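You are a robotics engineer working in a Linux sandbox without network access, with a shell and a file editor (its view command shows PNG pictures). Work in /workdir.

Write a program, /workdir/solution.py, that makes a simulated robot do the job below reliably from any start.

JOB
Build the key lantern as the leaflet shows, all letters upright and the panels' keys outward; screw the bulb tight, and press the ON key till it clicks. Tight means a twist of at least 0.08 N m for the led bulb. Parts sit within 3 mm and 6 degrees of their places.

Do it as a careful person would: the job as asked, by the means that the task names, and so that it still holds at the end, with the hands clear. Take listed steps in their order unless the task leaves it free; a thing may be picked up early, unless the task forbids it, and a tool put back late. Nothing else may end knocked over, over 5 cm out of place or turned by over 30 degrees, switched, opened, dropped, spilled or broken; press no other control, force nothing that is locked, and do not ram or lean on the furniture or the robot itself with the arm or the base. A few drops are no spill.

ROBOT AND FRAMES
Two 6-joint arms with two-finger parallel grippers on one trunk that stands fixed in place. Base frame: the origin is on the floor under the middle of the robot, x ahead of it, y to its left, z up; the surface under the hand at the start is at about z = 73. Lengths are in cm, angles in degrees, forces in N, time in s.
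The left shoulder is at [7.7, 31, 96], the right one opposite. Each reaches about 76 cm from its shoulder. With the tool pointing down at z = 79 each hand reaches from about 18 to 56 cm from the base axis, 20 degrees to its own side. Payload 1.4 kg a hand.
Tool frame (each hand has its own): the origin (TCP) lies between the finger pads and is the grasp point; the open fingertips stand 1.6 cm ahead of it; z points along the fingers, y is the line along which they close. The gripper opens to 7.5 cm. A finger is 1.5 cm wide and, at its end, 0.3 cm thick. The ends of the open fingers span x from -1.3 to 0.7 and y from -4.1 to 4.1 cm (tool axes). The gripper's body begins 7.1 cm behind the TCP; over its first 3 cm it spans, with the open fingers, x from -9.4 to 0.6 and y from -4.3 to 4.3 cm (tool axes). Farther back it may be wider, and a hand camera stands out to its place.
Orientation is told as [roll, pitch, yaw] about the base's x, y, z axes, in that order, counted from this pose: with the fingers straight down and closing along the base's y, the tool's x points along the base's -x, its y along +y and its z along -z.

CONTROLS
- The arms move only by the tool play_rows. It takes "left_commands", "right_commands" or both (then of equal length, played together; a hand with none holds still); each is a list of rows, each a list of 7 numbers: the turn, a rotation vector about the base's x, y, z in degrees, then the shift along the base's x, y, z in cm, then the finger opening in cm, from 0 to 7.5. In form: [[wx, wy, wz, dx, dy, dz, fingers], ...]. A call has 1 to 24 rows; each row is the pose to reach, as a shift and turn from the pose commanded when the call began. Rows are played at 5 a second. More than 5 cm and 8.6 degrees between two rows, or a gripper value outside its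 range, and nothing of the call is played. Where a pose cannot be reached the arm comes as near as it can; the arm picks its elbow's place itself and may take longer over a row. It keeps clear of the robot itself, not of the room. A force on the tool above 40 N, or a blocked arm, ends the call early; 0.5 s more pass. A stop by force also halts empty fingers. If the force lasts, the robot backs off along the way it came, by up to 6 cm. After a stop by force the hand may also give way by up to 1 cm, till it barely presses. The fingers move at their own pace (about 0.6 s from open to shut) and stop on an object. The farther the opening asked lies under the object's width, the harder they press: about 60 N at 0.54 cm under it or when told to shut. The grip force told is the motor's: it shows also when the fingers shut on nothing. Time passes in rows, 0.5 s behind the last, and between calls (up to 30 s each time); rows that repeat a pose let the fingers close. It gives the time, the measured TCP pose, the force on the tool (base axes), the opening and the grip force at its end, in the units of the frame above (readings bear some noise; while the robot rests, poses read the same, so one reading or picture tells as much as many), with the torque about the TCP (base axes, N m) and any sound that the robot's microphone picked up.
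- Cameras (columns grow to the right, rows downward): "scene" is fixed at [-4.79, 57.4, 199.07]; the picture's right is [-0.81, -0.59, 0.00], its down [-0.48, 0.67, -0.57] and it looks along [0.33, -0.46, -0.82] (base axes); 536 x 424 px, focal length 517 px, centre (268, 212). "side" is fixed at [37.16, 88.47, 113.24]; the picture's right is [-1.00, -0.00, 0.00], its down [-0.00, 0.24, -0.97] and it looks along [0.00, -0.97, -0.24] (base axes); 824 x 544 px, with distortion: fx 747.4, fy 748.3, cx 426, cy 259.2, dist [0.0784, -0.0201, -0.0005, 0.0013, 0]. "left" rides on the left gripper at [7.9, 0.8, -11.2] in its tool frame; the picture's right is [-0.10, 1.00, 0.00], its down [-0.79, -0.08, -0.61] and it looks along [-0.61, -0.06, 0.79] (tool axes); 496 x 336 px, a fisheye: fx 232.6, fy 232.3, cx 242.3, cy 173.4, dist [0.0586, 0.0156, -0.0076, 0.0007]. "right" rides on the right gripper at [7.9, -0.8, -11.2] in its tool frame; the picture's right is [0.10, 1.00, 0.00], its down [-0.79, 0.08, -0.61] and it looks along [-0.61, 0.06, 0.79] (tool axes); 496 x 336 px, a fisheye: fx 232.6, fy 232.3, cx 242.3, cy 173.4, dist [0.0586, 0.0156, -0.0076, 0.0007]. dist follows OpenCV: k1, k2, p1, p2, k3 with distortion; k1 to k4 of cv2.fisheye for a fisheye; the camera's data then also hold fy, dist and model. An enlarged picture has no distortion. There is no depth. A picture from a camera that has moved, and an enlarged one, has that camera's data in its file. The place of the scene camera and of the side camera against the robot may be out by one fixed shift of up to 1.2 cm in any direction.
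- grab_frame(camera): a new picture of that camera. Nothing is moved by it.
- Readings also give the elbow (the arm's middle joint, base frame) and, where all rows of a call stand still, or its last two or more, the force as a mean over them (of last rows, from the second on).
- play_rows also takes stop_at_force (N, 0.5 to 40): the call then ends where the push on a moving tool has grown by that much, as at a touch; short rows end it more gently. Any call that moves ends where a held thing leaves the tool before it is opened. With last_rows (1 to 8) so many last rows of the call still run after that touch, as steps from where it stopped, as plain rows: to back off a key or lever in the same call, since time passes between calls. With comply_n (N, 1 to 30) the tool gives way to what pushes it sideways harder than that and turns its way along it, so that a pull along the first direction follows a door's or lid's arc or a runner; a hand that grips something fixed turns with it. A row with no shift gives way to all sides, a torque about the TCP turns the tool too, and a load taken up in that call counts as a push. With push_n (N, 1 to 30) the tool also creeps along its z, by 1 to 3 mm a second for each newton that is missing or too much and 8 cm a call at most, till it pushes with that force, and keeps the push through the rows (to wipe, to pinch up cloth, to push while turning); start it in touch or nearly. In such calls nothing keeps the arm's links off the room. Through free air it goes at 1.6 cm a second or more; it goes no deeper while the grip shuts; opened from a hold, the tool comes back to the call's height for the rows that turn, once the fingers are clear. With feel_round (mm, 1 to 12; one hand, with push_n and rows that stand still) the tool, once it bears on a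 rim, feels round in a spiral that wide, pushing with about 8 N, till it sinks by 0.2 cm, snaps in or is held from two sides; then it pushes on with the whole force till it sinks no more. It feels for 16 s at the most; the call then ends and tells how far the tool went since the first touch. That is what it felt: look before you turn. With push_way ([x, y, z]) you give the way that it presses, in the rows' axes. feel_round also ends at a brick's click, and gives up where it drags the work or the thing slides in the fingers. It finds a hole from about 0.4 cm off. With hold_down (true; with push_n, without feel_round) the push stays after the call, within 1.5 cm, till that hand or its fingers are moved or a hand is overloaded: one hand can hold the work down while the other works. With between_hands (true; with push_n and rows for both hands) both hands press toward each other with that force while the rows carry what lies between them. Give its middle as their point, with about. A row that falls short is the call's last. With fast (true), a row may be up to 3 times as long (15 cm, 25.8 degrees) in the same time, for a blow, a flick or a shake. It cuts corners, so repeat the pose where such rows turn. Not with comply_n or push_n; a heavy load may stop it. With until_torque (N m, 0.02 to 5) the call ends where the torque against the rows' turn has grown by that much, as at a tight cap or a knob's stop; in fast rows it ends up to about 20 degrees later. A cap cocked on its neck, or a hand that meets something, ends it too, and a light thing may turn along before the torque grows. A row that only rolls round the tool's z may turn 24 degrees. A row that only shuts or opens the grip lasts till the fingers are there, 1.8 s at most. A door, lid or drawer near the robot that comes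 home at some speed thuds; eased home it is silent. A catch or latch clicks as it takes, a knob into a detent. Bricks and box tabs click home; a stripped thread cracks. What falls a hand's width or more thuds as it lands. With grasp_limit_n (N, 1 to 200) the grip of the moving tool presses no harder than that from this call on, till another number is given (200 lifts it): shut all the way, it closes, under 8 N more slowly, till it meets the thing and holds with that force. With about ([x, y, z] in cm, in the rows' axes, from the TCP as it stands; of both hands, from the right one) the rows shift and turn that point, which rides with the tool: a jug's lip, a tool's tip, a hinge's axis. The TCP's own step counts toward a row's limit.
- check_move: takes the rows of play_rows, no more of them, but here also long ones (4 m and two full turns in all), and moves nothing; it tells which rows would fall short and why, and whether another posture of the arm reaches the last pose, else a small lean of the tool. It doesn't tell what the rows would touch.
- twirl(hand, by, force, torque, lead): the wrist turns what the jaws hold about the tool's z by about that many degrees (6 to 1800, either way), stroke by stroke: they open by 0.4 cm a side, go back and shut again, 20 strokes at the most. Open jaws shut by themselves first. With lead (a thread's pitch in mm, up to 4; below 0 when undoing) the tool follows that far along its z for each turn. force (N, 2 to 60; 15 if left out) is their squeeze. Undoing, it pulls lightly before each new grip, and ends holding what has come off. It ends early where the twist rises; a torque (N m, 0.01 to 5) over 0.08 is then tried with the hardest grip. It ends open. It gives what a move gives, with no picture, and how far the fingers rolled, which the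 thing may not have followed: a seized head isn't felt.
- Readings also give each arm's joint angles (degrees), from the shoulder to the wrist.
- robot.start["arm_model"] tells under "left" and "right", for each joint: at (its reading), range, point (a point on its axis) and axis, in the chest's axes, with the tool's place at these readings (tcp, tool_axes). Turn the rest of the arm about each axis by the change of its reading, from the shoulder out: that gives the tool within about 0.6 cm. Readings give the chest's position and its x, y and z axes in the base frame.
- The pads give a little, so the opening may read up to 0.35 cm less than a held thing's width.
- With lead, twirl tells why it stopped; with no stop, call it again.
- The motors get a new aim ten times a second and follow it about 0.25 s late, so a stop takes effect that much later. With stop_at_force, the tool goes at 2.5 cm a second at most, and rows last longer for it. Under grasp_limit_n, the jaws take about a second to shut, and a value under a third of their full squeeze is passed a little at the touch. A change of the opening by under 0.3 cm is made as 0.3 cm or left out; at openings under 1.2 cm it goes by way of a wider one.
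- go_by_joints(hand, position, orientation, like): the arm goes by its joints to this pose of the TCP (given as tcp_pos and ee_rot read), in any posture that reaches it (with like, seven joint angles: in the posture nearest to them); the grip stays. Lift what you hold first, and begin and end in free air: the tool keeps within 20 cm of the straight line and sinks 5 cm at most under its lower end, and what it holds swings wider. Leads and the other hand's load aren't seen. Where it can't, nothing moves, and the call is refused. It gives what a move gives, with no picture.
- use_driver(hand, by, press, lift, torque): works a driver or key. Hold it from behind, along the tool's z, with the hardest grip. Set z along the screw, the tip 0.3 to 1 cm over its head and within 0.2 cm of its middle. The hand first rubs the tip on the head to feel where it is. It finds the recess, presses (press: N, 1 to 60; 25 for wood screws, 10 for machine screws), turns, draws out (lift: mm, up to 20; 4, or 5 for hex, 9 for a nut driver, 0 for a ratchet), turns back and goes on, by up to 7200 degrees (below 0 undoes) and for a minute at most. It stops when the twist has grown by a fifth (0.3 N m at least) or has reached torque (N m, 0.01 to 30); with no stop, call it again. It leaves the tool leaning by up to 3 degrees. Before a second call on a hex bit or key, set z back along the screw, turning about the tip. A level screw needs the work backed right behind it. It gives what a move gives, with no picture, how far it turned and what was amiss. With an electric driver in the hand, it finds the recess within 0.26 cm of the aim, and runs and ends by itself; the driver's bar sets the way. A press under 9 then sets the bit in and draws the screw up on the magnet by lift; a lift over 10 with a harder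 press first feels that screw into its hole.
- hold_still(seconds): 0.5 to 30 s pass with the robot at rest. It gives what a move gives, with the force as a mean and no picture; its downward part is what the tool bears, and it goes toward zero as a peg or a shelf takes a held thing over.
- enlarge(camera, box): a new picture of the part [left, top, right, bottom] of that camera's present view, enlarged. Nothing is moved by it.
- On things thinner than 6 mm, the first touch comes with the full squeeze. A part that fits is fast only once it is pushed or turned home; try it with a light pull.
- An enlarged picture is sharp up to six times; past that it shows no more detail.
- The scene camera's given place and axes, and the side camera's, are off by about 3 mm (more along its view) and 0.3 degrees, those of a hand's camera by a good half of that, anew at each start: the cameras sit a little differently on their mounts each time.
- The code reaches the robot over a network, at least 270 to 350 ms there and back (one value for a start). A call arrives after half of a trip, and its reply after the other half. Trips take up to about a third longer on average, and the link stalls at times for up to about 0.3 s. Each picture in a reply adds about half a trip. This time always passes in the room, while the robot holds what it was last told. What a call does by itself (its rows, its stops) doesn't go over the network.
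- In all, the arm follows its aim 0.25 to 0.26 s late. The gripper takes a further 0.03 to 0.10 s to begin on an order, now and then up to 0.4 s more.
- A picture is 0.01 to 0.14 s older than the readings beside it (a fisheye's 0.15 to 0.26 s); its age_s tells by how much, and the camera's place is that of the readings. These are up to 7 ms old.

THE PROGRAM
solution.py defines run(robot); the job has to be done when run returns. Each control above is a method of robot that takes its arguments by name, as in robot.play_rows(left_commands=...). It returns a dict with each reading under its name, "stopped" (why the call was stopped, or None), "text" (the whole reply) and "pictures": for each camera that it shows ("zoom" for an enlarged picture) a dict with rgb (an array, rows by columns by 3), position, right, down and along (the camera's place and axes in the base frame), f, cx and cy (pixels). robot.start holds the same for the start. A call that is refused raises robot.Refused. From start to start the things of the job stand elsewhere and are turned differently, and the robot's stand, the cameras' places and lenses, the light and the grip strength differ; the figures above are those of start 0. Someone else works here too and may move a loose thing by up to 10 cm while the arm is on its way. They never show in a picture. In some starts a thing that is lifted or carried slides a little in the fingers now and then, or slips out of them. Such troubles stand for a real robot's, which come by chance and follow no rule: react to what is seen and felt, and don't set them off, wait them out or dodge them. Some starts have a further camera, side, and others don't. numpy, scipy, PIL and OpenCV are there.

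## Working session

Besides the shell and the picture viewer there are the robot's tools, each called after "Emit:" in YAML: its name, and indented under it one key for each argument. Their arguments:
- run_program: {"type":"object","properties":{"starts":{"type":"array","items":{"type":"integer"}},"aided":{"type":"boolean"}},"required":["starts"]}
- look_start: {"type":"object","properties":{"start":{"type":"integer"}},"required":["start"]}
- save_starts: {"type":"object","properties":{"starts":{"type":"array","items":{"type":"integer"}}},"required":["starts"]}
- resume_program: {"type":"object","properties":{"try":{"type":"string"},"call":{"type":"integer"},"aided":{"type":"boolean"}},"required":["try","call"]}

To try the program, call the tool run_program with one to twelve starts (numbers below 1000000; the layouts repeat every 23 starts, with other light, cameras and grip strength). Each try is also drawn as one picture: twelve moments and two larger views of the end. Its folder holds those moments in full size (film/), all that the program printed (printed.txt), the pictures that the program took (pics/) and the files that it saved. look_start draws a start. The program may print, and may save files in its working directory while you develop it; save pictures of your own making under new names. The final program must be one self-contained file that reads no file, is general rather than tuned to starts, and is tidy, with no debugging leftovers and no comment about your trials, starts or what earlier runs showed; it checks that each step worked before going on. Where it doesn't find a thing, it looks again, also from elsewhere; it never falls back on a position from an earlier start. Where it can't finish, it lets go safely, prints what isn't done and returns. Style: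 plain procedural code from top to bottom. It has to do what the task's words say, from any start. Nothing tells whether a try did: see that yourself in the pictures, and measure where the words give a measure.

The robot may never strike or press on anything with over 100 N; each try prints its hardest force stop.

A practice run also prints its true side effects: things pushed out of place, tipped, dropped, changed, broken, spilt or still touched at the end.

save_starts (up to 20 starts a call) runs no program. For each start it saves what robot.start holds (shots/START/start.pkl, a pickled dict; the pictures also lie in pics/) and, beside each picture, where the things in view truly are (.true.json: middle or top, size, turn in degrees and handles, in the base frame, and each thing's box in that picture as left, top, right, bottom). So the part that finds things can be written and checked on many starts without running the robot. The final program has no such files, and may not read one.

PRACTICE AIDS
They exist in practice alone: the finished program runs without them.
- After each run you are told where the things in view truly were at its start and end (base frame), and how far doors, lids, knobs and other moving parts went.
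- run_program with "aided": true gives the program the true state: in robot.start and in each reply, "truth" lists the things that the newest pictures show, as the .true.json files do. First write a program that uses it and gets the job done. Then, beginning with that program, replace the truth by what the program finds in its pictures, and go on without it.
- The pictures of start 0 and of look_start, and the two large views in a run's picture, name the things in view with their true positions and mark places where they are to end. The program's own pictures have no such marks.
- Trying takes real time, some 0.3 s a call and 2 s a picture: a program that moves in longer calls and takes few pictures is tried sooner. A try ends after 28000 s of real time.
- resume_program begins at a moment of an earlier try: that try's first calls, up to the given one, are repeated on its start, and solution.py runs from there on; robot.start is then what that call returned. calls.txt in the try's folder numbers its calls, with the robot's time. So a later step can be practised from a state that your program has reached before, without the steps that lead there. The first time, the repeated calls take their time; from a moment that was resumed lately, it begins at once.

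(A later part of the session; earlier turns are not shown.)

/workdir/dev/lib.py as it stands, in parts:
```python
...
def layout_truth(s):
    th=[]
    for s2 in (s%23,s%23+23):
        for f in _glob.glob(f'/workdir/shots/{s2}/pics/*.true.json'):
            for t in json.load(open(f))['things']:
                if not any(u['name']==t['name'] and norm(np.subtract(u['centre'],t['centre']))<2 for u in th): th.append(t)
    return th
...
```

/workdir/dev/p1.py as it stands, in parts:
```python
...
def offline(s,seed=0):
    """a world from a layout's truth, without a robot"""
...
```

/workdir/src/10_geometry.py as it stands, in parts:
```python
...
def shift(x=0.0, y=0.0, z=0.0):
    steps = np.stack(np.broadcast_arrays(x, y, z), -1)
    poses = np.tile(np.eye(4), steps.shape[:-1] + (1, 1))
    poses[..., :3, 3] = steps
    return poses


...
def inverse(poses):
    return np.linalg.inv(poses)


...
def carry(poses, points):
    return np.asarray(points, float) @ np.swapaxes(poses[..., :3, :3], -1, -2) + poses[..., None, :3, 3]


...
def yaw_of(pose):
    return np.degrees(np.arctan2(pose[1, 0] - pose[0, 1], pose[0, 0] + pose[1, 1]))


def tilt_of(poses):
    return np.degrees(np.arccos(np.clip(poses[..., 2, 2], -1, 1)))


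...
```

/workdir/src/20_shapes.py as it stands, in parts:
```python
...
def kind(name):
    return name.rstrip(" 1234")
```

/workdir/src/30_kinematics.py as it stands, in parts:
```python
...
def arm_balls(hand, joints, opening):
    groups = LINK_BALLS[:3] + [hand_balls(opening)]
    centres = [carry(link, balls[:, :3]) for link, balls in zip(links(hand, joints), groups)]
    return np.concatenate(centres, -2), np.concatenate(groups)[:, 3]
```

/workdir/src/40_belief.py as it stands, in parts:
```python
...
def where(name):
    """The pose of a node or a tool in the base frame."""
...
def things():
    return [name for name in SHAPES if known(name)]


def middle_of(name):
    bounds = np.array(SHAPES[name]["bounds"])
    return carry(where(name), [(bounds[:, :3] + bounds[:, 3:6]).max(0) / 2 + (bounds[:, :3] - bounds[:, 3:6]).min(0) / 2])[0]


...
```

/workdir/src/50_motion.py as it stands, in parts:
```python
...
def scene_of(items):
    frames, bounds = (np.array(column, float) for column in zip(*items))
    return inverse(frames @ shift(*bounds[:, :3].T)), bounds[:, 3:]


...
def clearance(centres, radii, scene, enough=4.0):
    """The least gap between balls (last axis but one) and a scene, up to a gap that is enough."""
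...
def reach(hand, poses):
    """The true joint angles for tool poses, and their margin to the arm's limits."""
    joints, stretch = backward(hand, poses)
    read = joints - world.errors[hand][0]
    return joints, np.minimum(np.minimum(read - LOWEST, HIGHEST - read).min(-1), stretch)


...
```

```bash
cd /workdir; cat src/60* src/70*
```

```text
# ---------------------------------------------------------------- matching edges

def project(lens, points):
    """Pixels for points in the camera's frame."""
    flat = points[..., :2] / np.maximum(points[..., 2:], 0.1)
    if lens.get("model") == "fisheye":
        radius = norm(points[..., :2], axis=-1, keepdims=True) + 1e-9
        angle = np.arctan2(radius, points[..., 2:])
        flat = points[..., :2] / radius * angle * np.polyval([*lens["dist"][::-1], 1], angle ** 2)
    return flat * (lens["f"], lens.get("fy", lens["f"])) + (lens["cx"], lens["cy"])


def photograph(hand, target=None, radius=None):
    """A picture from a hand's camera: all of its view, or a ball round a target enlarged."""
    arm = world.arms[hand]
    if target is None:
        picture = world.robot.grab_frame(camera=hand)["pictures"][hand]
    else:
        point, size = carry(inverse(where(CAMERAS[hand])), [target])[0], np.array(arm.lens["rgb"].shape[1::-1])
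        half = np.clip(arm.lens["f"] * np.arctan(radius / norm(point)), 42, 130)
        middle = np.clip(project(arm.lens, point), half, size - half)
        picture = world.robot.enlarge(camera=hand, box=np.r_[middle - half, middle + half].tolist())["pictures"]["zoom"]
    seen = backward(hand, camera_pose(picture) @ inverse(arm.mount))[0]
    arm.read = np.where(np.abs(seen - arm.read) < 0.15, (seen + arm.read) / 2, seen)
    image = cv2.GaussianBlur(8 * np.sqrt(picture["rgb"].astype(np.float32) + 4), (0, 0), 1.0)
    return {**picture, "hand": hand, "image": image, "maps": {}}


def outlines(form, eye):
    """The sharp edges of a shape, with the outlines that its round parts show to an eye."""
    lines = list(form["lines"])
    for x, y, r0, z0, r1, z1 in form["cones"]:
        away = eye[:2] - (x, y)
        cosine = (r0 + (r1 - r0) / (z1 - z0) * (eye[2] - z0)) / max(norm(away), 1e-6)
        for side in (-1, 1) * bool(abs(cosine) < 1):
            angle = np.arctan2(away[1], away[0]) + side * np.arccos(cosine)
            lines.append([(x + r * np.cos(angle), y + r * np.sin(angle), z) for r, z in ((r0, z0), (r1, z1))])
    for radius in form["balls"]:
        share = (radius / norm(eye)) ** 2
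        axes = np.linalg.svd(eye[None])[2]
        ring = share * eye + circle(radius * np.sqrt(1 - share), 0, count=36) @ axes[[1, 2, 0]]
        lines += [line for line in wires(ring)["lines"] if line[:, 2].min() > -0.65 * radius]
    return np.array(lines)


def hidden(points, eye, hulls):
    """Which points lie behind or in any of some convex hulls."""
    planes, starts = np.concatenate(hulls), np.cumsum([0] + [len(planes) for planes in hulls[:-1]])
    height = planes[:, :3] @ points.T + planes[:, 3:] + 0.03
    slope = planes[:, :3] @ (eye - points).T
    share = -height / np.where(np.abs(slope) < 1e-9, 1e-9, slope)
    enters = np.maximum.reduceat(np.where(slope < 0, share, 0), starts)
    leaves = np.minimum.reduceat(np.where(slope >= 0, share, 1), starts)
    return (np.maximum(enters, 0) < np.minimum(leaves, 1)).any(0)


def in_sight(hand, points, tool=None, skip=()):
    """Which points are hidden from a hand's camera by no thing and not by the hand, were the tool at a pose."""
    tool = where(hand) if tool is None else tool
    eye, clear = (tool @ world.poses[CAMERAS[hand]])[:3, 3], np.ones(len(points), bool)
    blockers = [(tool, hand_hulls(world.arms[hand].width), 20)]
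    blockers += [(tool @ inverse(where(hand)) @ where(name) if name in load_of(hand) else where(name),
                  SHAPES[name]["hulls"], 20 if "board" in name else 13) for name in things() if name not in skip]
    for pose, hulls, size in blockers:
        back = inverse(pose)
        near = clear & (norm(np.cross(unit(points - eye), pose[:3, 3] - eye), axis=1) < size)
        if near.any():
            clear[near] = ~hidden(carry(back, points[near]), carry(back, [eye])[0], hulls)
    return clear


def in_camera(view, name):
    return inverse(where(CAMERAS[view["hand"]])) @ where(name)


def edge_samples(view, name):
    """Points along the visible edges of a thing: their places, directions and the length each stands for."""
    pose = in_camera(view, name)
    lines = outlines(SHAPES[name], inverse(pose)[:3, 3])
    ends = project(view, carry(pose, lines.reshape(-1, 3))).reshape(-1, 2, 2)
    pixels = norm(ends[:, 1] - ends[:, 0], axis=1)
    counts = np.clip(np.ceil(pixels / 8), 1, 150).astype(int) * (pixels > 2)
    index = np.repeat(np.arange(len(lines)), counts)
    shares = (np.arange(len(index)) - np.repeat(np.cumsum(counts) - counts, counts) + 0.5) / counts[index]
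    spans = (lines[:, 1] - lines[:, 0])[index]
    points = lines[index, 0] + shares[:, None] * spans
    seen = carry(pose, points)
    at = project(view, seen)
    keep = (seen[:, 2] > 3) & (at > 4).all(1) & (at < np.array(view["rgb"].shape[1::-1]) - 4).all(1)
    keep[keep] = in_sight(view["hand"], carry(where(name), points[keep]))
    return points[keep], unit(spans[keep]), (norm(spans, axis=1) / counts[index])[keep]


def imaged(view, pose, points, directions):
    """Where edge points show, their edges' normals, and how the pixels move with the thing's twist."""
    seen = carry(pose, points)
    at = project(view, seen)
    slopes = np.stack([project(view, seen + 0.001 * axis) - at for axis in pose[:3, :3].T], -1) / 0.001
    along = unit(np.einsum("nij,nj->ni", slopes, directions))
    return at, along[:, ::-1] * (1, -1), np.concatenate([np.cross(points[:, None], slopes), slopes], -1)


def nearest_edges(view, at, normals, span):
    """How far along each normal the likeliest edge lies, and how sure it is."""
    steps, profile = np.arange(-span - 2, span + 3), 0
    for side in (-1.5, 0, 1.5):
        grid = ((at + side * normals[:, ::-1] * (1, -1))[:, None] + steps[:, None] * normals[:, None] - 0.5).astype(np.float32)
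        profile = profile + cv2.remap(view["image"], grid, None, cv2.INTER_LINEAR, borderMode=cv2.BORDER_REPLICATE) / 3
    slope = norm(profile[:, 2:] - profile[:, :-2], axis=2) / 2
    before, here, after = slope[:, :-2], slope[:, 1:-1], slope[:, 2:]
    merit = ((here > before) & (here >= after)) * np.minimum(here, 4) * np.exp(-2 * (steps[2:-2] / span) ** 2)
    best = np.arange(len(at)), merit.argmax(1)
    a, b, c = before[best], here[best], after[best]
    offset = steps[2:-2][best[1]] + np.clip((a - c) / np.minimum(2 * (a - 2 * b + c), -1e-6), -0.5, 0.5)
    return offset, np.clip((b - 0.8) / 1.7, 0, 1) * (merit[best] > 0)


def edge_maps(view, radius):
    """For eight directions, how much of an edge of that direction lies within a radius of each pixel."""
    maps = view["maps"]
    if 0 not in maps:
        x, y = (cv2.Sobel(view["image"], cv2.CV_32F, *order) / 8 for order in ((1, 0), (0, 1)))
        xx, xy, yy = (cv2.GaussianBlur((a * b).sum(2), (0, 0), 1.0) for a, b in ((x, x), (x, y), (y, y)))
        maps[0] = []
        for angle in np.arange(8) * np.pi / 8:
            across = np.maximum(np.cos(angle) ** 2 * xx + np.sin(2 * angle) * xy + np.sin(angle) ** 2 * yy, 0)
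            strength = np.sqrt(across) - 1.3 * np.sqrt(np.maximum(xx + yy - across, 0))
            maps[0].append(np.clip((strength - 0.6) / 2.5, 0, 1).astype(np.float32))
    if radius not in maps:
        box = np.ones((radius + 1, radius + 1), np.uint8)
        maps[radius] = np.array([cv2.blur(cv2.dilate(item, box), box.shape) for item in maps[0]])
    return maps[radius]


def hunt(view, at, normals, motion, covariance):
    """Searches the poses that a covariance allows, from coarse to fine, for the twist that fits edges best."""
    root = np.linalg.cholesky(covariance + 1e-10 * np.eye(6))
    some = random.permutation(len(at))[:300]
    at, moves = at[some], motion[some].reshape(-1, 6) @ root
    _, gains, axes = np.linalg.svd(moves / np.sqrt(len(at)), full_matrices=False)
    if gains[0] < 1.2:
        return np.zeros(6)
    bins = np.round(np.arctan2(normals[some, 1], normals[some, 0]) * 8 / np.pi).astype(int) % 8
    moves, (height, width) = (axes @ moves.T).astype(np.float32), view["image"].shape[:2]
    radius = next((r for r in (2, 4, 8, 16) if np.prod(np.maximum(3 * gains / r, 1)) < 2000), 32)
    elite, spread = np.zeros((1, 6)), np.full(6, 1.3)
    for radius in [r for r in (32, 16, 8, 4, 2) if r <= radius] + [2]:
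        count = 3000 if len(elite) == 1 else 1200
        trials = np.r_[elite, elite[random.integers(len(elite), size=count)] + random.normal(size=(count, 6)) * spread]
        x, y = np.moveaxis((at.astype(np.float32) + (trials.astype(np.float32) @ moves).reshape(len(trials), -1, 2)).astype(np.int32), -1, 0)
        fit = edge_maps(view, radius).ravel()[(bins * height + np.clip(y, 0, height - 1)) * width + np.clip(x, 0, width - 1)]
        elite = trials[np.argsort(0.003 * (trials ** 2).sum(1) - fit.mean(1))[:16]]
        spread = np.minimum(0.45 * radius / gains, 0.6)
    return root @ axes.T @ elite[0]


def match(view, names):
    """Fits things that move together to a picture and updates the filter.

    Returns the share of edges found, and as evidence the length of those found less that of those missed.
    """
    camera, prior = CAMERAS[view["hand"]], world.covariance
    samples = {name: edge_samples(view, name) for name in names}
    if sum(len(points) for points, _, _ in samples.values()) < 15:
        return 0.0, -np.inf
    leader = relative_sensitivity(names[0], camera)
    doubt = leader @ prior @ leader.T
    moves = [(carry(link, points), directions @ link[:3, :3].T) for name, (points, directions, _) in samples.items()
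             for link in [inverse(where(names[0])) @ where(name)]]
    twist = hunt(view, *imaged(view, in_camera(view, names[0]), *map(np.concatenate, zip(*moves))), doubt)
    moved = prior @ leader.T @ np.linalg.solve(doubt + 1e-10 * np.eye(6), twist)
    correct(moved)
    for step, span in enumerate((7, 5, 4, 3, 3)):
        if step in (0, 2):
            samples = {name: edge_samples(view, name) for name in names}
        rows, information, pull, found = [], [], [], []
        for name, (points, directions, lengths) in samples.items():
            if len(points):
                at, normals, motion = imaged(view, in_camera(view, name), points, directions)
                slopes = np.einsum("ni,nij->nj", normals, motion)
                offset, sure = nearest_edges(view, at, normals, span)
                noise = 0.35 ** 2 + 0.018 ** 2 * (slopes[:, 3:] ** 2).sum(1)
                weights = sure * lengths / 1.5 / noise / (1 + offset ** 2 / (noise + (span / 4) ** 2))
                floor = np.eye(6) + (slopes.T * weights @ slopes) * np.r_[np.full(3, 0.001), np.full(3, 0.01)] ** 2
                information.append(np.linalg.solve(floor, slopes.T * weights @ slopes))
                pull.append(np.linalg.solve(floor, slopes.T @ (weights * offset)))
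                rows.append(relative_sensitivity(name, camera))
                found.append(np.c_[sure * np.exp(-offset ** 2 / (2 * noise + 1.5)), lengths])
        if not rows:
            return 0.0, -np.inf
        weighted = np.concatenate([item @ row for item, row in zip(information, rows)])
        gain = prior @ np.concatenate(rows).T
        gain = gain @ np.linalg.inv(np.eye(len(weighted)) + weighted @ gain)
        change = gain @ (np.concatenate(pull) + weighted @ moved) - moved
        correct(change)
        moved = moved + change
    posterior = prior - gain @ weighted @ prior
    world.covariance = (posterior + posterior.T) / 2
    found, lengths = np.concatenate(found).T
    return np.average(found, weights=lengths), (found - 0.45) @ lengths


def confirm(view, names, least=0.4):
    """Matches things and keeps the result only if enough of their edges are there."""
    saved = snapshot()
    quality = match(view, names)[0]
    if quality < least:
        restore(saved)
    return quality >= least


def go_and_view(hand, target, distance, towards=(0, 0, 1), points=None, skip=(), scatter=0.45):
    """Takes a hand's camera to where it sees a target, or most of some points, from about a direction."""
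    count, towards, now = 5000, unit(np.array(towards, float)), joints_now(hand)
    out = unit(towards + random.normal(size=(count, 3)) * scatter)
    aside = unit(np.cross(out, random.normal(size=(count, 3))))
    rays = shift(*(target + out * distance * random.uniform(0.9, 1.2, (count, 1))).T)
    rays[:, :3, :3] = np.stack([np.cross(out, aside), aside, -out], -1)
    tools = rays @ turn(y=random.uniform(12, 19, count)) @ turn(x=random.uniform(-12, 12, count))
    tools = tools @ shift(*-world.poses[CAMERAS[hand]][:3, 3])
    joints, margin = reach(hand, tools)
    costs = np.degrees(np.arccos(out @ towards)) + 0.25 * np.abs(joints - now).max(1)
    order = np.flatnonzero(margin > 5)
    order = order[np.argsort(costs[order])[:150]]
    order = order[room_for(hand, joints[order], obstacles(hand), 7.5) > 3][:25] if len(order) else order
    if not len(order):
        raise Trouble(f"the {hand} camera finds no place to look from")
    points = np.array([target]) if points is None else points
    best = min(order, key=lambda index: costs[index] - 80 * in_sight(hand, points, tools[index], skip).mean())
    travel(hand, joints[best])


# ---------------------------------------------------------------- finding things

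# Mean and spread of log(red / green), log(blue / green) and log(green), each less that of the table.
COLOURS = {"table": ((0, 0, -0.05), (0.045, 0.04, 0.22)), "walnut": ((0.16, 0.03, -0.62), (0.075, 0.055, 0.25)),
           "white": ((-0.11, 0.2, 0.08), (0.06, 0.06, 0.2)), "green": ((-0.16, 0.14, -0.5), (0.07, 0.045, 0.25)),
           "yellow": ((0.03, -0.44, -0.1), (0.07, 0.12, 0.2)), "beech": ((0.13, -0.18, -0.3), (0.055, 0.07, 0.3)),
           "brass": ((0.24, -0.7, -0.6), (0.12, 0.28, 0.35)), "red": ((0.8, 0.11, -1.0), (0.22, 0.1, 0.45)),
           "gray": ((-0.11, 0.27, -1.2), (0.08, 0.06, 0.5))}
AREA = np.array([(20, -68), (70, 58)])
STATIONS = np.array([(23, -30, 4), (22, 10, 4), (43, 12, 12), (46, -32, 14)])  # reach, bearing and pitch of the tool
HEADINGS = turn(z=np.arange(0, 360, 30))

# The turns after which a thing looks nearly the same.
LIKENESSES = {"plinth": shift(y=-1.6) @ QUARTERS @ shift(y=1.6), "keycap": QUARTERS, "post": QUARTERS, "panel": QUARTERS[::2]}


def ground(points, skip=None):
    """The height of the table, board or plinth under some points."""
    heights = np.full(points.shape[:-1], TABLE)
    for name in SUPPORTS:
        if known(name) and name != skip:
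            top = SHAPES[name]["bounds"][0]
            inside = (np.abs(carry(inverse(where(name)), points) - top[:3])[..., :2] < top[3:5]).all(-1)
            heights[inside] = where(name)[2, 3]
    return heights


def sampled(view, image, points):
    """An image's values where points of the base frame show; its border stands for all that is out of view."""
    at = project(view, carry(inverse(where(CAMERAS[view["hand"]])), points))
    x, y = np.moveaxis(np.clip(at, 0, np.array(image.shape[1::-1]) - 1).astype(int), -1, 0)
    return image[y, x]


def colour_maps(view):
    """For each colour, how likely each pixel is to have it and to belong to no known thing."""
    if "colours" not in view:
        logs = np.log(np.pad(view["rgb"][1:-1, 1:-1], ((1, 1), (1, 1), (0, 0))).astype(np.float32) + 8)
        tones = np.stack([logs[..., 0] - logs[..., 1], logs[..., 2] - logs[..., 1], logs[..., 1]], -1)
        table = sampled(view, tones, np.c_[random.uniform((32, -65), (68, 55), (4000, 2)), np.full(4000, TABLE)])
        table = table[(table[:, 2] > 4.4) & (table[:, 1] < -0.1) & (table[:, 0] + table[:, 2] < 5.56)]
        table = np.median(table[table[:, 2] >= np.median(table[:, 2]) - 0.2], 0) if len(table) else (0.14, -0.24, 5.3)
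        odds = {colour: np.exp(-0.5 * (((tones - table - mean) / spread) ** 2).sum(-1))
                for colour, (mean, spread) in COLOURS.items()}
        total = sum(odds.values()) + 0.01
        view["colours"] = {colour: (item / total).astype(np.float32) for colour, item in odds.items()}
    maps = {colour: item.copy() for colour, item in view["colours"].items()}
    for name in things():
        for index, bounds in enumerate(SHAPES[name]["bounds"]):
            points = carry(in_camera(view, name), skin([bounds + (0, 0, 0, 0.15, 0.15, 0.15, 0)]))
            if (points[:, 2] > 1).any():
                outline = cv2.convexHull(project(view, points[points[:, 2] > 1]).astype(np.int32))
                for colour in [SHAPES[name]["spots"][0][0]] if name in SUPPORTS and index == 0 else maps:
                    cv2.fillConvexPoly(maps[colour], outline, 0)
    return maps


def guesses(view, name):
    """The two places where a thing's colours fit a wide picture best, each as likely resting poses."""
    maps, patches, rests = colour_maps(view), SHAPES[name]["spots"], np.array(RESTS[name][0])
    colour, _, points = patches[0]
    middle, size = points.mean(0), norm(points - points.mean(0), axis=1).max()

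    def poses_of(trials):
        poses = turn(z=trials[:, 2]) @ rests[trials[:, 3].astype(int)]
        poses[:, :2, 3] += trials[:, :2] - carry(poses, [middle])[:, 0, :2]
        poses[:, 2, 3] += TABLE if name in STANDING else ground(trials[:, :3])
        return poses

    def scores_of(trials):
        poses = poses_of(trials)
        return sum(weight * sampled(view, maps[key], carry(poses, probes)).mean(1) for key, weight, probes in patches)

    def refined(best, freedom):
        for step in (1.0, 0.5, 0.25):
            near = best + random.normal(size=(100, 4)) * step * (0.5 + size / 12, 0.5 + size / 12, freedom, 0)
            near = np.r_[[best], near]
            best = near[scores_of(near).argmax()]
        return best

    facing = name in STANDING and name != "plinth"
    low, high = ((64, -35), (90, 25)) if name == "leaflet" else AREA
    trials = np.c_[random.uniform(low, high, (40000, 2)), random.uniform(-1, 1, 40000) * (45 if facing else 180) - 90,
                   random.integers(len(rests), size=40000)]
    trials = trials[norm(trials[:, :2] - where(CAMERAS[view["hand"]])[:2, 3], axis=1) < 33 + size]
    probes = points[random.integers(len(points), size=(len(trials), 2))]
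    trials = trials[sampled(view, maps[colour], carry(poses_of(trials), probes)).min(1) > 0.4][:4000]
    places = []
    while len(trials) and len(places) < 2:
        starts = trials[np.argsort(-scores_of(trials))[:4]]
        best = max((refined(start, 5 + 50 / size) for start in starts), key=lambda trial: scores_of(trial[None])[0])
        if scores_of(best[None])[0] < 0.5:
            break
        others = [(*best[:2], best[2] + yaw, rest) for rest in range(len(rests)) for yaw in range(0, 360, 30)]
        others = np.array([best] + [refined(np.array(other), 0) for other in others if size < 6])
        scores = scores_of(others)
        order = np.argsort(0.06 * others[:, 3] - scores)
        places.append(poses_of(others[order[scores[order] > 0.7 * scores.max()]]))
        trials = trials[norm(trials[:, :2] - best[:2], axis=1) > size + 2]
    return places


def recognise(view, name, poses, angle, length, parent=None):
    """Tries poses for a thing on a picture and keeps the best. Returns its quality and its lead in evidence."""
    saved, results = snapshot(), []
    for pose in poses:
        restore(saved)
        assume(name, parent, inverse(where(parent)) @ pose, angle, length)
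        results.append((*match(view, [name]), snapshot()))
    results.sort(key=lambda result: -result[1])
    restore(results[0][2])
    return results[0][0], results[0][1] - max([0] + [result[1] for result in results[1:]])


def identify(view, name, poses):
    """Fits the best of some rough poses, and then the best of its likenesses."""
    saved, tilt = snapshot(), RESTS[name][1]
    angle, length = ((tilt, tilt, 5), (2, 2, 0.05)) if name in STANDING else ((tilt, tilt, 11), (0.7, 0.7, 0.5))
    recognise(view, name, poses, angle, length)
    poses = where(name) @ LIKENESSES.get(kind(name), [np.eye(4)])
    restore(saved)
    quality, lead = recognise(view, name, poses, np.minimum(angle, 5), length)
    report("identify", name, view, [quality, lead])
    if quality < 0.58:
        restore(saved)
    return quality >= 0.58, lead


def search(wide, name):
    """Looks for a thing in a wide picture, and checks each likely place on an enlarged one."""
    for poses in guesses(wide, name):
        assume(name, None, poses[0], 1, 1)
        view = wide if name == "leaflet" else photograph(wide["hand"], middle_of(name), size_of(name) + 2)
        forget(name)
        if identify(view, name, poses[0] @ LIKENESSES[name] if name == "plinth" else poses)[0]:
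            return True
    return False


def station(hand, far, bearing, pitch, height=98.0):
    """A posture above the table from which the camera looks down and outward."""
    pose = shift(*SHOULDER[:2], height) @ turn(z=bearing) @ shift(far) @ turn(y=-pitch) @ DOWN
    return reach(hand, MIRROR[hand] @ pose @ MIRROR[hand])[0]


def park(hand):
    goal = station(hand, 24, 50, 12, 100)
    if np.abs(joints_now(hand) - goal).max() > 8:
        travel(hand, goal)


def fill_racks():
    for name, x, yaw in zip(POSTS, (-8.4, -2.8, 2.8, 8.4), (180, 90, 180, 270)):
        if known("post board") and name not in world.poses and name not in world.notes["taken"]:
            assume(name, "post board", shift(x, 8.73, 2.05) @ turn(z=yaw), 0.7, 0.1)
    for name, y in zip(PANELS, PANEL_ROWS):
        if known("panel board") and name not in world.poses and name not in world.notes["taken"]:
            assume(name, "panel board", shift(-5, y) @ turn(x=2), 1.0, 0.12)


def find(names, first="right", whole_round=False):
    """Looks over the table with both hands, from other places each round, until the things are found."""
    world.notes["unseen"] = [(shift(), (50, 0, 81, 25, 70, 8, 0))] if set(names) & set(STANDING) else []
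    for attempt in range(4):
        for hand in sorted(HANDS, key=lambda hand: hand != first):
            for place in STATIONS + random.normal(size=STATIONS.shape) * (2, 12, 0) * (attempt > 0):
                if all(map(known, names)) and not (whole_round and attempt == 0):
                    break
                park(HANDS[hand == "left"])
                travel(hand, station(hand, *place))
                view = photograph(hand)
                for name in filter(known, SUPPORTS):
                    confirm(view, [name], 0.6)
                for name in names:
                    if not known(name) and (name in STANDING or any(map(known, SUPPORTS))):
                        search(view, name)
                        fill_racks()
    world.notes["unseen"] = []
    missing = [name for name in names if not known(name)]
    if missing:
        raise Trouble("cannot find the " + ", ".join(missing))
```

```bash
cd /workdir; cat src/80*; cat dev/lib.py dev/p1.py dev/v.py dev/w.py dev/b3.py; cat solution.py
```

```text
# ---------------------------------------------------------------- choosing grips and places

def pinches(name, width, points, spins, tilts, depths, gaps=(0.8,), force=40):
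    """Tool poses on a thing. Its points lie at a depth along the fingers, which tilt about their closing line."""
    poses = products(points, turn(z=spins), turn(y=-np.asarray(tilts)), DOWN, shift(z=-np.asarray(depths)))
    costs = np.resize(6 * (np.asarray(depths) - depths[0]), len(poses))
    balls = hand_balls(width + 0.3)
    free = clearance(carry(poses, balls[:, :3]), balls[:, 3], scene_of([(shift(), item) for item in SHAPES[name]["bounds"]])) > 0.1
    return SimpleNamespace(width=width, force=force, poses=np.concatenate([poses[free]] * len(gaps)),
                           openings=np.repeat(width + 2 * np.array(gaps), free.sum()),
                           costs=np.concatenate([costs[free] + 30 * (gaps[0] - gap) for gap in gaps]))


FLIPS = turn(x=[0, 180])
GRIPS = {
    "plinth": pinches("plinth", 2.6, shift(z=1.55), range(0, 360, 20), (0, 10, 20), (1.1,), force=200),
    "keycap": pinches("keycap", 1.8, shift(z=(0.6, 0.8)), range(0, 360, 90), range(-80, 100, 10), (1.1, 1.35), (0.7, 0.35)),
    "bulb": pinches("bulb", 3.5, shift(), range(0, 360, 30), range(-90, 110, 10), (0.4,), (0.9, 0.45), 20),
    "tube": pinches("tube", 5.0, products(FLIPS, shift(z=(2.6, 1))), range(0, 360, 30), range(-30, 100, 12), (0,), (1.1, 0.5), 25),
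    "post": pinches("post 1", 1.8, shift(z=(9.7, 8.9)), range(0, 360, 90), range(-30, 95, 6), (0.3, 1.0)),
    "panel": pinches("panel 1", 0.41, shift((-2.4, -1.2, 0, 1.2, 2.4), 0, 9.9), (0, 180), range(-30, 71, 5), (0.6, 1.1)),
    "frame": pinches("frame", 2.7, products(QUARTERS, shift((-1.5, 0, 1.5), 4.95, 0.7)), (0, 180), range(-14, 50, 7), (1.15, 1.4)),
    "roof": pinches("roof", 1.8, shift(z=2.05), range(0, 360, 15), range(-16, 50, 8), (0.8, 1.1))}

# How far a thing is lifted out of its rack or off a top, and from how high it is lowered into its place.
RISES = {"plinth": (2.5, 2.5), "keycap": (2.5, 2.5), "bulb": (3.5, 3.5), "tube": (4, 8), "post": (3.2, 3.2),
         "panel": (3.8, 12.8), "frame": (2.5, 2.5), "roof": (2.5, 2.5)}

# Where the parts sit on the plinth.
SEATS = {"keycap": shift(*SWITCH, 0.5)[None], "bulb": products(shift(z=5.3), turn(z=range(0, 360, 15))),
         "tube": products(shift(z=4), turn(z=range(0, 360, 15)), FLIPS), "post": products(QUARTERS, shift(-5, -5)),
         "panel": products(QUARTERS, shift(y=-5)), "frame": products(shift(z=11.2), QUARTERS),
         "roof": products(shift(z=12.4), QUARTERS)}


def efforts(hand, grips, poses, rise, scene=None, wanted=True):
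    """For each pose of a thing and each grip, how hard it is for an arm to be there and a rise above."""
    tools = poses[:, None] @ grips.poses
    (low, margin), (high, other) = reach(hand, tools), reach(hand, shift(z=rise) @ tools)
    margin = np.minimum(margin, other)
    possible = (margin > 2) & (np.abs(tools[..., 2, 1]) < 0.4) & wanted
    costs = np.where(possible, 50 * np.exp(-np.abs(margin) / 7) + 0.15 * tilt_of(tools @ DOWN) + grips.costs / 2, np.inf)
    for opening in np.unique(grips.openings) if scene else ():
        for joints in (low, high):
            chosen = np.isfinite(costs) & (grips.openings == opening)
            if chosen.any():
                centres, radii = arm_balls(hand, joints[chosen], opening)
                room = clearance(centres, radii * 1.12, scene, 1.5)
                costs[chosen] += np.where(room > 0.05, 25 * np.exp(-np.abs(room) / 0.4), np.inf)
    return costs


def both_efforts(name, poses, rise, scene=None, wanted=(True, True)):
    """Efforts by pose, hand and grip."""
    return np.stack([efforts(hand, GRIPS[kind(name)], poses, rise, scene, mask) for hand, mask in zip(HANDS, wanted)], 1)


def on_table(points):
    """Whether points lie among the boards and the plinth, where the table is sure to be."""
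    corners = [carry(where(name), skin(SHAPES[name]["bounds"][:1]))[:, :2] for name in SUPPORTS]
    planes = ConvexHull(np.concatenate(corners)).equations
    return (points[..., :2] @ planes[:, :2].T + planes[:, 2] < 0).all(-1)


def free_places(name, poses, gap):
    """Sets resting poses down on what is under them, and tells which are level there and clear of all else."""
    points = carry(poses, skin(SHAPES[name]["bounds"]))
    heights = ground(points + unit(points - points.mean(1, keepdims=True)) * 0.7, name)
    poses = shift(z=heights.max(1)) @ poses
    points[..., 2] += heights.max(1, keepdims=True) + gap + 0.1
    roomy = clearance(points, 0.0, obstacles(None, [name])) > gap
    return poses, roomy & (np.ptp(heights, axis=1) == 0) & (heights.max(1) < TABLE + 2) & on_table(points).all(1)


def stopovers(name, count=70):
    """Poses in which a thing can be let go on its way, and those into which it then settles."""
    rests = [rest for rest in RESTS[name][0][:2 if name == "keycap" else 1]] + ([RESTS[name][0][-1]] if name == "tube" else [])
    rests = np.array(rests)[random.integers(len(rests), size=3000)] @ (QUARTERS if name == "keycap" else QUARTERS[:1] )[random.integers(4 if name == "keycap" else 1, size=3000)]
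    x, y, yaw = random.uniform((30, -45, 0), (56, 40, 360), (3000, 3)).T
    settled, free = free_places(name, shift(x, y) @ turn(z=yaw) @ rests, 2.0)
    settled = settled[free][:count]
    leans = random.choice((-18, 0, 18), len(settled)) * (name in ("keycap", "tube")) * (tilt_of(settled) < 5)
    poses, points = settled @ turn(x=leans), skin(SHAPES[name]["bounds"])
    poses[:, 2, 3] += carry(settled, points)[..., 2].min(1) - carry(poses, points)[..., 2].min(1)
    return poses, settled


def plan(name, goals, rise, extra=0.0):
    """The next move of a thing: hand, grip and goal (its index, or None for a stopover), pose, and whole cost."""
    scene, lift = obstacles(None, [name]), RISES[kind(name)][0]
    start = both_efforts(name, where(name)[None], lift, scene)[0]
    if not np.isfinite(start).any():
        raise Trouble(f"no hand can grip the {name}")
    direct = start + both_efforts(name, goals, rise, scene, np.isfinite(start)) + np.reshape(extra, (-1, 1, 1))
    goal, hand, grip = np.unravel_index(direct.argmin(), direct.shape)
    best = SimpleNamespace(hand=HANDS[hand], grip=grip, goal=goal, pose=goals[goal], cost=direct.min())
    if best.cost > 75:
        poses, settled = stopovers(name)
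        leave, take = both_efforts(name, poses, lift, scene), both_efforts(name, settled, lift, scene)
        finish = (both_efforts(name, goals, rise, scene) + np.reshape(extra, (-1, 1, 1))).min(0)
        remaining = (take + finish).min((1, 2), initial=np.inf)
        remaining = np.minimum(remaining, (take + (leave + 60 + remaining[:, None, None]).min(0)).min((1, 2)))
        detour = start + leave + 30 + remaining[:, None, None]
        stop, hand, grip = np.unravel_index(detour.argmin(), detour.shape)
        if detour.min() < best.cost:
            best = SimpleNamespace(hand=HANDS[hand], grip=grip, goal=None, pose=poses[stop], cost=detour.min(), settled=settled[stop])
    if not np.isfinite(best.cost):
        raise Trouble(f"no way to bring the {name} to its place")
    return best
"""Loads the program's parts into this module, with drawing helpers for development."""
import glob as _glob, os, sys, time, pickle, json
from PIL import Image
for _f in sorted(_glob.glob(os.environ.get('SRC','/workdir/src')+'/*.py')): exec(compile(open(_f).read(),_f,'exec'),globals())
np.set_printoptions(precision=2,suppress=True,linewidth=220)
def overlay(view,names=None,k=1.5):
    im=cv2.resize(view['rgb'],None,fx=k,fy=k,interpolation=cv2.INTER_CUBIC)
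    for n in names or things():
        P,D,_=edge_samples(view,n)
        if not len(P): continue
        at,no,_=imaged(view,in_camera(view,n),P,D); off,sure=nearest_edges(view,at,no,3)
        for u,nn,o,s in zip(at,no,off,sure):
            t=nn[::-1]*(1,-1)*1.5
            cv2.line(im,tuple(int(v) for v in ((u-t)*k-.5)*16),tuple(int(v) for v in ((u+t)*k-.5)*16),(0,255,0) if s>.4 and abs(o)<1.5 else (0,80,255),1,cv2.LINE_AA,4)
    return im
def sheet(ims,cols=3,path='/workdir/m.png',labels=None):
    h=max(m.shape[0] for m in ims); w=max(m.shape[1] for m in ims); W=np.zeros((h*((len(ims)+cols-1)//cols),w*min(cols,len(ims)),3),np.uint8)
    for i,m in enumerate(ims):
        W[i//cols*h:i//cols*h+m.shape[0],i%cols*w:i%cols*w+m.shape[1]]=m
        if labels: cv2.putText(W,str(labels[i]),(i%cols*w+3,i//cols*h+14),0,.5,(0,255,255),1,cv2.LINE_AA)
    Image.fromarray(W).save(path)
def remake(v):
    return {**v,'image':cv2.GaussianBlur(8*np.sqrt(v['rgb'].astype(np.float32)+4),(0,0),1.0),'maps':{}}
def slim(v): return {k:x for k,x in v.items() if k not in('image','maps','colours')}
def state():
    import copy
    arms={h:{k:(v if k!='lens' else {**v,'rgb':np.broadcast_to(np.uint8(0),v['rgb'].shape[:2]+(0,))}) for k,v in vars(a).items()} for h,a in world.arms.items()}
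    return copy.deepcopy((snapshot(),arms,world.placed,{k:v for k,v in world.notes.items() if k!='reply'}))
def set_state(s):
    import copy
    s=copy.deepcopy(s); restore(s[0]); world.arms={h:SimpleNamespace(**a) for h,a in s[1].items()}; world.placed=s[2]; world.notes=s[3]
TRUE={'plinth':'plinth','post board':'post board','panel board':'panel board','keycap':'keycap','bulb':'bulb','tube':'tube','frame':'frame','roof':'roof'}
def layout_truth(s):
    th=[]
    for s2 in (s%23,s%23+23):
        for f in _glob.glob(f'/workdir/shots/{s2}/pics/*.true.json'):
            for t in json.load(open(f))['things']:
                if not any(u['name']==t['name'] and norm(np.subtract(u['centre'],t['centre']))<2 for u in th): th.append(t)
    return th
MID={'plinth':(0,-1.6,-.5),'post board':(0,0,.6),'panel board':(0,0,1.0),'keycap':(0,0,.68),'frame':(0,0,.6),'roof':(0,0,.85),'tube':(0,0,0),'bulb':(0,0,-1.1),'post':(0,0,5.15),'panel':(0,-.5,5.5)}
def mid(n): return carry(where(n),[MID.get(n) or MID[n.split()[0]]])[0]
def true_pose(n,t): return shift(*t['centre'])@turn(z=t['yaw'])@shift(*-np.array(MID.get(n) or MID[n.split()[0]]))
LOG=[]
def report(tag,name=None,view=None,info=None):
    """development log: every call of report() is stripped from the final program"""
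    r=world.notes.get('reply',{}); LOG.append((f'{tag} {name}',slim(view) if view else None,state(),info,r.get('t'),r.get('truth')))
    with open('log.txt','a') as f: print('%3d t=%5.0f'%(len(LOG)-1,r.get('t',0)),tag,name or '',np.array(info) if isinstance(info,list) and info and isinstance(info[0],float) else info if info is not None else '',file=f)
    with open('log.stream','ab') as f: pickle.dump(LOG[-1],f)
    LOG[-1]=None
def read_log(run):
    out=[]
    with open(f'/workdir/runs/{run}/log.stream','rb') as f:
        while True:
            try: out.append(pickle.load(f))
            except Exception: return out
from lib import *
import lib
lib.report=lambda *a:None
def offline(s,seed=0):
    """a world from a layout's truth, without a robot"""
    rs=np.random.default_rng(seed+s); th=layout_truth(s); g=lambda n:[t for t in th if n in t['name']]
    world.poses.clear(); world.parents.clear(); world.covariance=np.zeros((SIZE,SIZE)); world.notes.clear(); world.notes.update(taken=set(),unseen=[]); world.placed={}
    for h in HANDS:
        world.errors[h]=np.zeros((3,6)); world.errors[h][0]=rs.normal(size=6)*(.5,1,1,2,2,2)
        world.arms[h]=SimpleNamespace(read=np.zeros(6),side=np.zeros(6),width=7.5); world.arms[h].read=station(h,24,50,12,100); assume(CAMERAS[h],h,shift(7.9,.8,-11.2)@turn(y=-37.6)@turn(z=90),.1,.1)
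    for n in TRUE:
        if not g(n):
            t=g('cream')[0]; ts=g('key panel'); c=np.mean([t['centre'] for t in ts],0); P=shift(c[0],c[1],73.9)@turn(z=t['yaw'])@shift(5,.65); assume(n,None,P,.1,.1); continue
        t=g(n)[0]; own=np.array(MID[n]); a=t['yaw']
        P=shift(*t['centre'])@turn(z=a if t['tilt']<1 else rs.uniform(0,360))@turn(x=t['tilt'])@(QUARTERS[rs.integers(4)] if n=='keycap' and t['tilt']>1 else np.eye(4))@shift(*-own)
        assume(n,None,P,.1,.1)
        if n in('bulb','tube','keycap','roof','frame'):
            world.poses[n][2,3]+=max(0,73-carry(P,skin(SHAPES[n]['bounds']))[:,2].min()-(.4 if n=='bulb' else 0))
    fill_racks(); assume('leaflet',None,shift(max(66,g('plinth')[0]['centre'][0]+19),-5,73)@turn(z=-87)@turn(x=-27),1,1)
if __name__=='__main__':
  print({k:len(g.poses) for k,g in GRIPS.items()})
  for s in range(23):
    offline(s); line=''
    for n in ('plinth','keycap','bulb','tube',*POSTS,*PANELS,'frame','roof'):
        t=time.time(); c=both_efforts(n,where(n)[None],RISES[kind(n)][0],obstacles(None,[n]))[0]
        line+=' %s %s'%(n[:2]+n[-1]*(n!=kind(n)),'/'.join('%2.0f'%min(x,99) for x in c.min(1)))
    print('%2d'%s,line)
from lib import *
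L=read_log(sys.argv[1]); ims=[];lab=[]
for i in map(int,sys.argv[4:]) if len(sys.argv)>4 else range(len(L)):
    n,v,s=L[i][:3]
    if v is None: continue
    set_state(s); k=float(sys.argv[3]); ims.append(overlay(remake(v),k=k) if not os.environ.get('RAW') else cv2.resize(v['rgb'],None,fx=k,fy=k,interpolation=cv2.INTER_AREA)); lab.append(f'{i} {n}')
sheet(ims,int(sys.argv[2]),labels=lab)
from lib import *
# usage: w.py RUNPREFIX COLS SCALE start:idx ...
ims=[];lab=[];C={}
for a in sys.argv[4:]:
    s,ii=a.split(':'); r=f'{sys.argv[1]}_start{s}'; L=C.setdefault(r,None) or read_log(r); C[r]=L
    for i in ii.split(','):
        n,v,st=L[int(i)][:3]; set_state(st); k=float(sys.argv[3])
        ims.append(overlay(remake(v),k=k) if not os.environ.get('RAW') else cv2.resize(v['rgb'],None,fx=k,fy=k,interpolation=cv2.INTER_AREA)); lab.append(f'{s}:{i} {n}')
sheet(ims,int(sys.argv[2]),labels=lab)
from dims import *
import lib
lib.report=lambda *a:None
def resting(name):
    c=middle_of(name); own=carry(inverse(where(name)),[c]); P=products(HEADINGS,np.array(RESTS[name][0])); P[:,:3,3]=c-carry(P,own)[:,0]+P[:,:3,3]; return P
out={'bulb':[],'keycap':[]}; ims=[]
for s,ii in ((47,(3,13)),(48,(6,20)),(51,(5,8)),(53,(5,8)),(60,(10,12))):
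    L=read_log(f'020_start{s}')
    for i in ii:
        n,v,st=L[i][:3]; n=n.split(' ',1)[1]; set_state(st); v=remake(v); t=time.time(); r=identify(v,n,resting(n)); 
        print(s,i,n,r,'%.1fs'%(time.time()-t),round(yaw_of(where(n))),round(tilt_of(where(n)))); out[n].append((n,slim(v),state())); im=overlay(v,[n],2); c=(project(v,carry(inverse(where(CAMERAS[v['hand']])),[middle_of(n)]))[0]*2).astype(int).clip(170,820); ims.append(im[c[1]-170:c[1]+170,c[0]-170:c[0]+170])
sheet(ims,5)
for l in logged('keycap'): out['keycap'].append(l)
fit_dims(out['keycap'][:3]+out['keycap'][4:],keycap_shape,fixed=('side',),spans=(4,3,3,3))
fit_dims([out['bulb'][i] for i in (0,1,3,4)],bulb_shape,fixed=('globe',),spans=(5,4,3,3,3),prior=.1)
import sys,os; sys.path.insert(0,'/workdir/dev')
import lib
from lib import *
def run(robot):
    wake_up(robot); t=time.process_time()
    try: find([*STANDING,'frame','roof','keycap','tube','bulb'],whole_round=True)
    except Trouble as e: print(e)
    report('done',None,None,{n:(middle_of(n).round(1).tolist(),round(yaw_of(where(n))),round(tilt_of(where(n)))) for n in things() if kind(n)==n})
    print('cpu',time.process_time()-t)
```

View /workdir/start0/pics/000_scene.png

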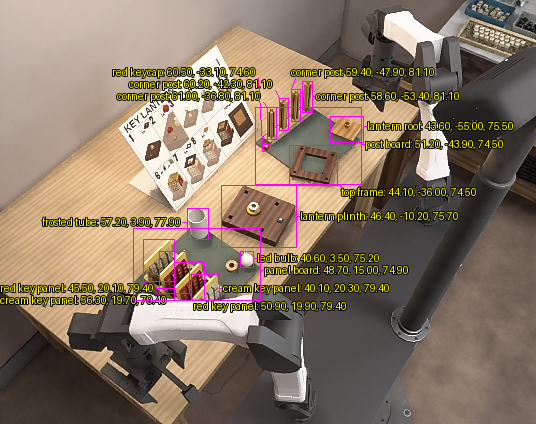

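```bash
cd /workdir/dev; cat > p2.py <<'E'
from p1 import *
for s in range(23):
    offline(s); th=layout_truth(s); g=lambda n:[t for t in th if n in t['name']][0]
    f=lambda n,b:'%s (%5.1f %5.1f z%4.1f t%2.0f y%4.0f)'%(n[:2],*carry(inverse(where(b)),[g(n)['centre']])[0],g(n)['tilt'],(g(n)['yaw']-yaw_of(where(b))+180)%360-180)
    r=lambda n,h:norm(np.array(g(n)['centre'])[:2]-(6,30*h))
    print('%2d'%s,f('keycap','post board'),'r%2.0f'%r('keycap',-1),f('bulb','panel board'),'r%2.0f/%2.0f'%(r('bulb',1),r('bulb',-1)),f('tube','panel board'),'r%2.0f/%2.0f'%(r('tube',1),r('tube',-1)),'p4 r%2.0f'%norm(where('panel 4')[:2,3]-(6,30)), 'byaw %4.0f'%yaw_of(where('panel board')), 'pl',carry(inverse(where('panel board')),[middle_of('plinth')])[0][:2].round(0),middle_of('plinth')[:2].round(0),round(yaw_of(where('plinth'))))
E
python p2.py
```

```text
 0 ke (-12.0   7.7 z 0.7 t 0 y 109) r55 bu ( 11.8  -7.7 z 1.3 t68 y  13) r44/48 tu ( 10.8   8.9 z 4.0 t 0 y-132) r57/61 p4 r52 byaw  -92 pl [25. -1.] [ 46. -10.] -80
 1 ke ( -8.3 -15.4 z-0.2 t 0 y 119) r31 bu (-14.4 -17.1 z 0.5 t73 y -52) r29/71 tu ( 18.0   1.7 z 3.2 t60 y 150) r55/59 p4 r54 byaw  -88 pl [29. -5.] [48. -7.] -85
 2 ke ( 12.2  13.4 z 0.0 t93 y  81) r53 bu (  1.6 -19.0 z 0.5 t73 y 135) r19/62 tu (  5.3  11.8 z 4.0 t 0 y  77) r50/72 p4 r47 byaw  -95 pl [31.  4.] [46. -2.] -110
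 3 ke (-11.9   9.8 z 0.7 t 0 y  73) r52 bu (-20.3   9.4 z 0.5 t73 y  -8) r51/84 tu (  5.5   0.3 z 4.0 t 0 y  67) r45/58 p4 r49 byaw  -91 pl [25.  3.] [48. -8.] 17
 4 ke ( 13.5  12.4 z 0.1 t31 y  25) r53 bu (-14.0 -14.1 z 0.5 t73 y-143) r27/76 tu (  4.4  10.5 z 4.0 t 0 y -56) r50/73 p4 r47 byaw  -90 pl [26.  5.] [50.  2.] -128
 5 ke ( 10.2   2.1 z 0.7 t 0 y 101) r49 bu ( 14.5 -11.4 z 0.5 t74 y  28) r39/46 tu (  9.3  16.9 z 3.3 t57 y 135) r63/69 p4 r52 byaw  -96 pl [29.  7.] [ 53. -11.] -149
 6 ke (  9.4  -0.5 z 0.7 t 0 y -91) r49 bu ( 15.7  -3.1 z 0.5 t74 y  54) r49/56 tu ( 17.8   7.6 z 1.5 t90 y  89) r59/64 p4 r54 byaw  -89 pl [33. -3.] [ 49. -10.] -41
 7 ke (-10.0  12.7 z 0.3 t32 y  41) r53 bu ( 11.0  15.1 z 0.5 t73 y  14) r56/71 tu ( 12.1   2.6 z 4.0 t 0 y  15) r43/63 p4 r50 byaw -100 pl [35.  8.] [49. -6.] -76
 8 ke (  7.8  -2.8 z 0.7 t 0 y -33) r43 bu (  3.8  -9.8 z 1.4 t74 y -63) r38/59 tu ( 10.1  10.3 z 4.0 t 0 y-161) r59/71 p4 r53 byaw  -84 pl [28. -6.] [48. -7.] 145
 9 ke (  2.3   4.7 z 0.7 t 0 y  93) r42 bu (  7.6   3.9 z 1.4 t74 y  47) r47/49 tu (  8.6  11.4 z 4.0 t 0 y 171) r54/54 p4 r46 byaw  -94 pl [29.  3.] [ 41. -20.] -66
10 ke (  4.2   4.0 z 0.7 t 0 y  86) r51 bu (  7.9 -10.7 z 1.4 t74 y -43) r37/55 tu (  4.7   3.1 z 4.0 t 0 y   0) r49/65 p4 r53 byaw  -97 pl [30. -1.] [46. -9.] -33
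11 ke ( 11.6  -0.5 z 0.7 t 0 y  11) r49 bu (  3.4  -9.3 z 1.7 t88 y 173) r39/59 tu (  5.8   2.3 z 4.0 t 0 y  53) r51/64 p4 r55 byaw  -97 pl [29. -4.] [45. -9.] -117
12 ke ( 13.9  13.3 z-0.2 t 0 y  75) r55 bu ( 13.4  -0.1 z 0.8 t91 y  48) r43/55 tu (  5.3  -0.0 z 4.0 t 0 y  63) r40/61 p4 r48 byaw  -95 pl [30.  8.] [50. -7.] 96
13 ke (  5.4   3.6 z 0.7 t 0 y  69) r52 bu (-13.9  -8.3 z 0.5 t74 y 127) r36/71 tu ( -7.9 -14.3 z 3.6 t13 y  -2) r30/63 p4 r52 byaw  -90 pl [25. -4.] [46. -7.] -112
14 ke ( -8.5  14.5 z 0.0 t93 y-174) r54 bu (  6.1 -12.7 z 1.1 t57 y -70) r28/54 tu (  6.6  -1.0 z 4.0 t 0 y-164) r39/60 p4 r47 byaw  -91 pl [27.  5.] [49. -3.] 13
15 ke (  1.4   1.2 z 0.7 t 0 y-148) r46 bu ( 10.4  -9.1 z 1.4 t74 y   4) r36/47 tu (  9.2  17.4 z 1.5 t90 y-173) r60/65 p4 r49 byaw  -99 pl [26.  9.] [ 50. -10.] 100
16 ke ( 14.6   8.0 z 0.0 t93 y  13) r50 bu (-19.9  10.2 z 0.5 t73 y  37) r52/89 tu (  5.2  -2.3 z 4.0 t 0 y 152) r38/61 p4 r48 byaw  -93 pl [29.  5.] [49. -5.] 175
17 ke ( -6.7   5.2 z 0.7 t 0 y  17) r44 bu ( 10.1  -9.4 z 1.4 t74 y  49) r29/56 tu (  4.5  10.9 z 4.0 t 0 y-156) r49/68 p4 r48 byaw -106 pl [28. 11.] [48. -4.] -137
18 ke ( 14.2   1.2 z 0.0 t93 y-171) r39 bu ( 18.0 -15.4 z 0.5 t73 y 102) r29/54 tu ( 11.6  -1.0 z 4.0 t 0 y -39) r41/67 p4 r50 byaw  -89 pl [31. -1.] [47.  4.] -138
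19 ke ( 12.4  10.3 z 0.7 t 0 y-115) r58 bu ( -6.3  20.6 z 0.5 t73 y -50) r60/77 tu (  6.9  10.3 z 4.0 t 0 y  56) r55/61 p4 r48 byaw  -90 pl [26.  5.] [ 50. -13.] -2
20 ke (  2.6  -0.5 z 0.7 t 0 y -92) r44 bu ( 10.3  -4.9 z 1.4 t74 y-123) r40/65 tu (  9.5   5.7 z 4.0 t 0 y-112) r50/72 p4 r53 byaw  -90 pl [29.  1.] [51.  3.] -126
21 ke ( 15.6   7.1 z-0.2 t 0 y-124) r44 bu (  4.6   9.9 z 1.4 t74 y -44) r44/69 tu (  7.8  -5.7 z 4.0 t 0 y 131) r29/60 p4 r43 byaw  -97 pl [24.  6.] [44.  5.] -87
22 ke (  4.2   2.9 z 0.7 t 0 y -13) r50 bu (  6.9  -3.3 z 1.4 t74 y -65) r44/62 tu ( 11.8   9.5 z 4.0 t 0 y 165) r57/66 p4 r55 byaw -100 pl [31.  3.] [50. -9.] 134
```

```bash
cd /workdir/dev; cat > p3.py <<'E'
from p1 import *
def why(n,G=None):
    G=G or GRIPS[kind(n)]; out=[]
    for h in HANDS:
        T=where(n)@G.poses; q,m=reach(h,T); q2,m2=reach(h,shift(z=RISES[kind(n)][0])@T); ok=(np.minimum(m,m2)>2)&(np.abs(T[:,2,1])<.4)
        if not ok.any(): out.append('%s unreachable %.0f'%(h,np.minimum(m,m2)[np.abs(T[:,2,1])<.4].max())); continue
        names=['room']+[x for x in things() if x!=n]; R=[]
        for o in names:
            sc=scene_of(ROOM if o=='room' else [(where(o),b) for b in SHAPES[o]['bounds']]); r=np.zeros(ok.sum())
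            for op in np.unique(G.openings[ok]):
                k=G.openings[ok]==op; c,rad=arm_balls(h,q[ok][k],op); r[k]=clearance(c,rad*1.12,sc)
            R.append(r)
        R=np.array(R); b=R.min(0).argmax(); out.append('%s n=%d best %.2f by %s tilt %.0f'%(h,ok.sum(),R.min(0)[b],names[R[:,b].argmin()],tilt_of(T[ok][b]@DOWN)))
    return out
if __name__=='__main__':
  for n,ss in (('keycap',(2,3,7,10,13,14,17,19)),('bulb',(4,7,11,12,13,19,20,22)),('tube',(5,6,15)),('panel 4',(1,6,10,11,22))):
    for s in ss:
        offline(s); print(n,s,why(n))
E
python p3.py
```

```text
keycap 2 ['left unreachable -130', 'right unreachable -2']
keycap 3 ['left unreachable -41', 'right n=200 best -0.89 by post 1 tilt 20']
keycap 7 ['left unreachable -42', 'right n=40 best -0.94 by post 1 tilt 18']
keycap 10 ['left unreachable -103', 'right n=168 best -0.02 by post 3 tilt 40']
keycap 13 ['left unreachable -105', 'right n=184 best -0.31 by post 3 tilt 40']
keycap 14 ['left n=26 best -3.72 by room tilt 63', 'right n=56 best -0.33 by post 1 tilt 23']
keycap 17 ['left n=32 best -2.06 by room tilt 60', 'right n=240 best -0.28 by post 1 tilt 20']
keycap 19 ['left unreachable -165', 'right n=48 best -1.83 by post 4 tilt 50']
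bulb 4 ['left n=40 best 0.05 by panel board tilt 43', 'right unreachable -1']
bulb 7 ['left unreachable 2', 'right unreachable -72']
bulb 11 ['left n=14 best -0.93 by panel 1 tilt 38', 'right unreachable -35']
bulb 12 ['left n=6 best -0.39 by panel board tilt 11', 'right unreachable -6']
bulb 13 ['left n=22 best -0.41 by panel board tilt 6', 'right unreachable -31']
bulb 19 ['left unreachable -23', 'right unreachable -84']
bulb 20 ['left n=10 best -0.57 by panel board tilt 26', 'right unreachable -25']
bulb 22 ['left n=40 best -0.45 by panel board tilt 26', 'right unreachable -22']
tube 5 ['left unreachable -46', 'right n=6 best -2.68 by room tilt 75']
tube 6 ['left n=12 best -1.96 by room tilt 60', 'right n=14 best -1.96 by room tilt 60']
tube 15 ['left unreachable -26', 'right n=14 best -3.67 by plinth tilt 60']
panel 4 1 ['left unreachable -6', 'right unreachable -42']
panel 4 6 ['left unreachable -6', 'right unreachable -41']
panel 4 10 ['left unreachable -6', 'right unreachable -14']
panel 4 11 ['left unreachable -17', 'right unreachable -19']
panel 4 22 ['left unreachable -12', 'right unreachable -23']
```

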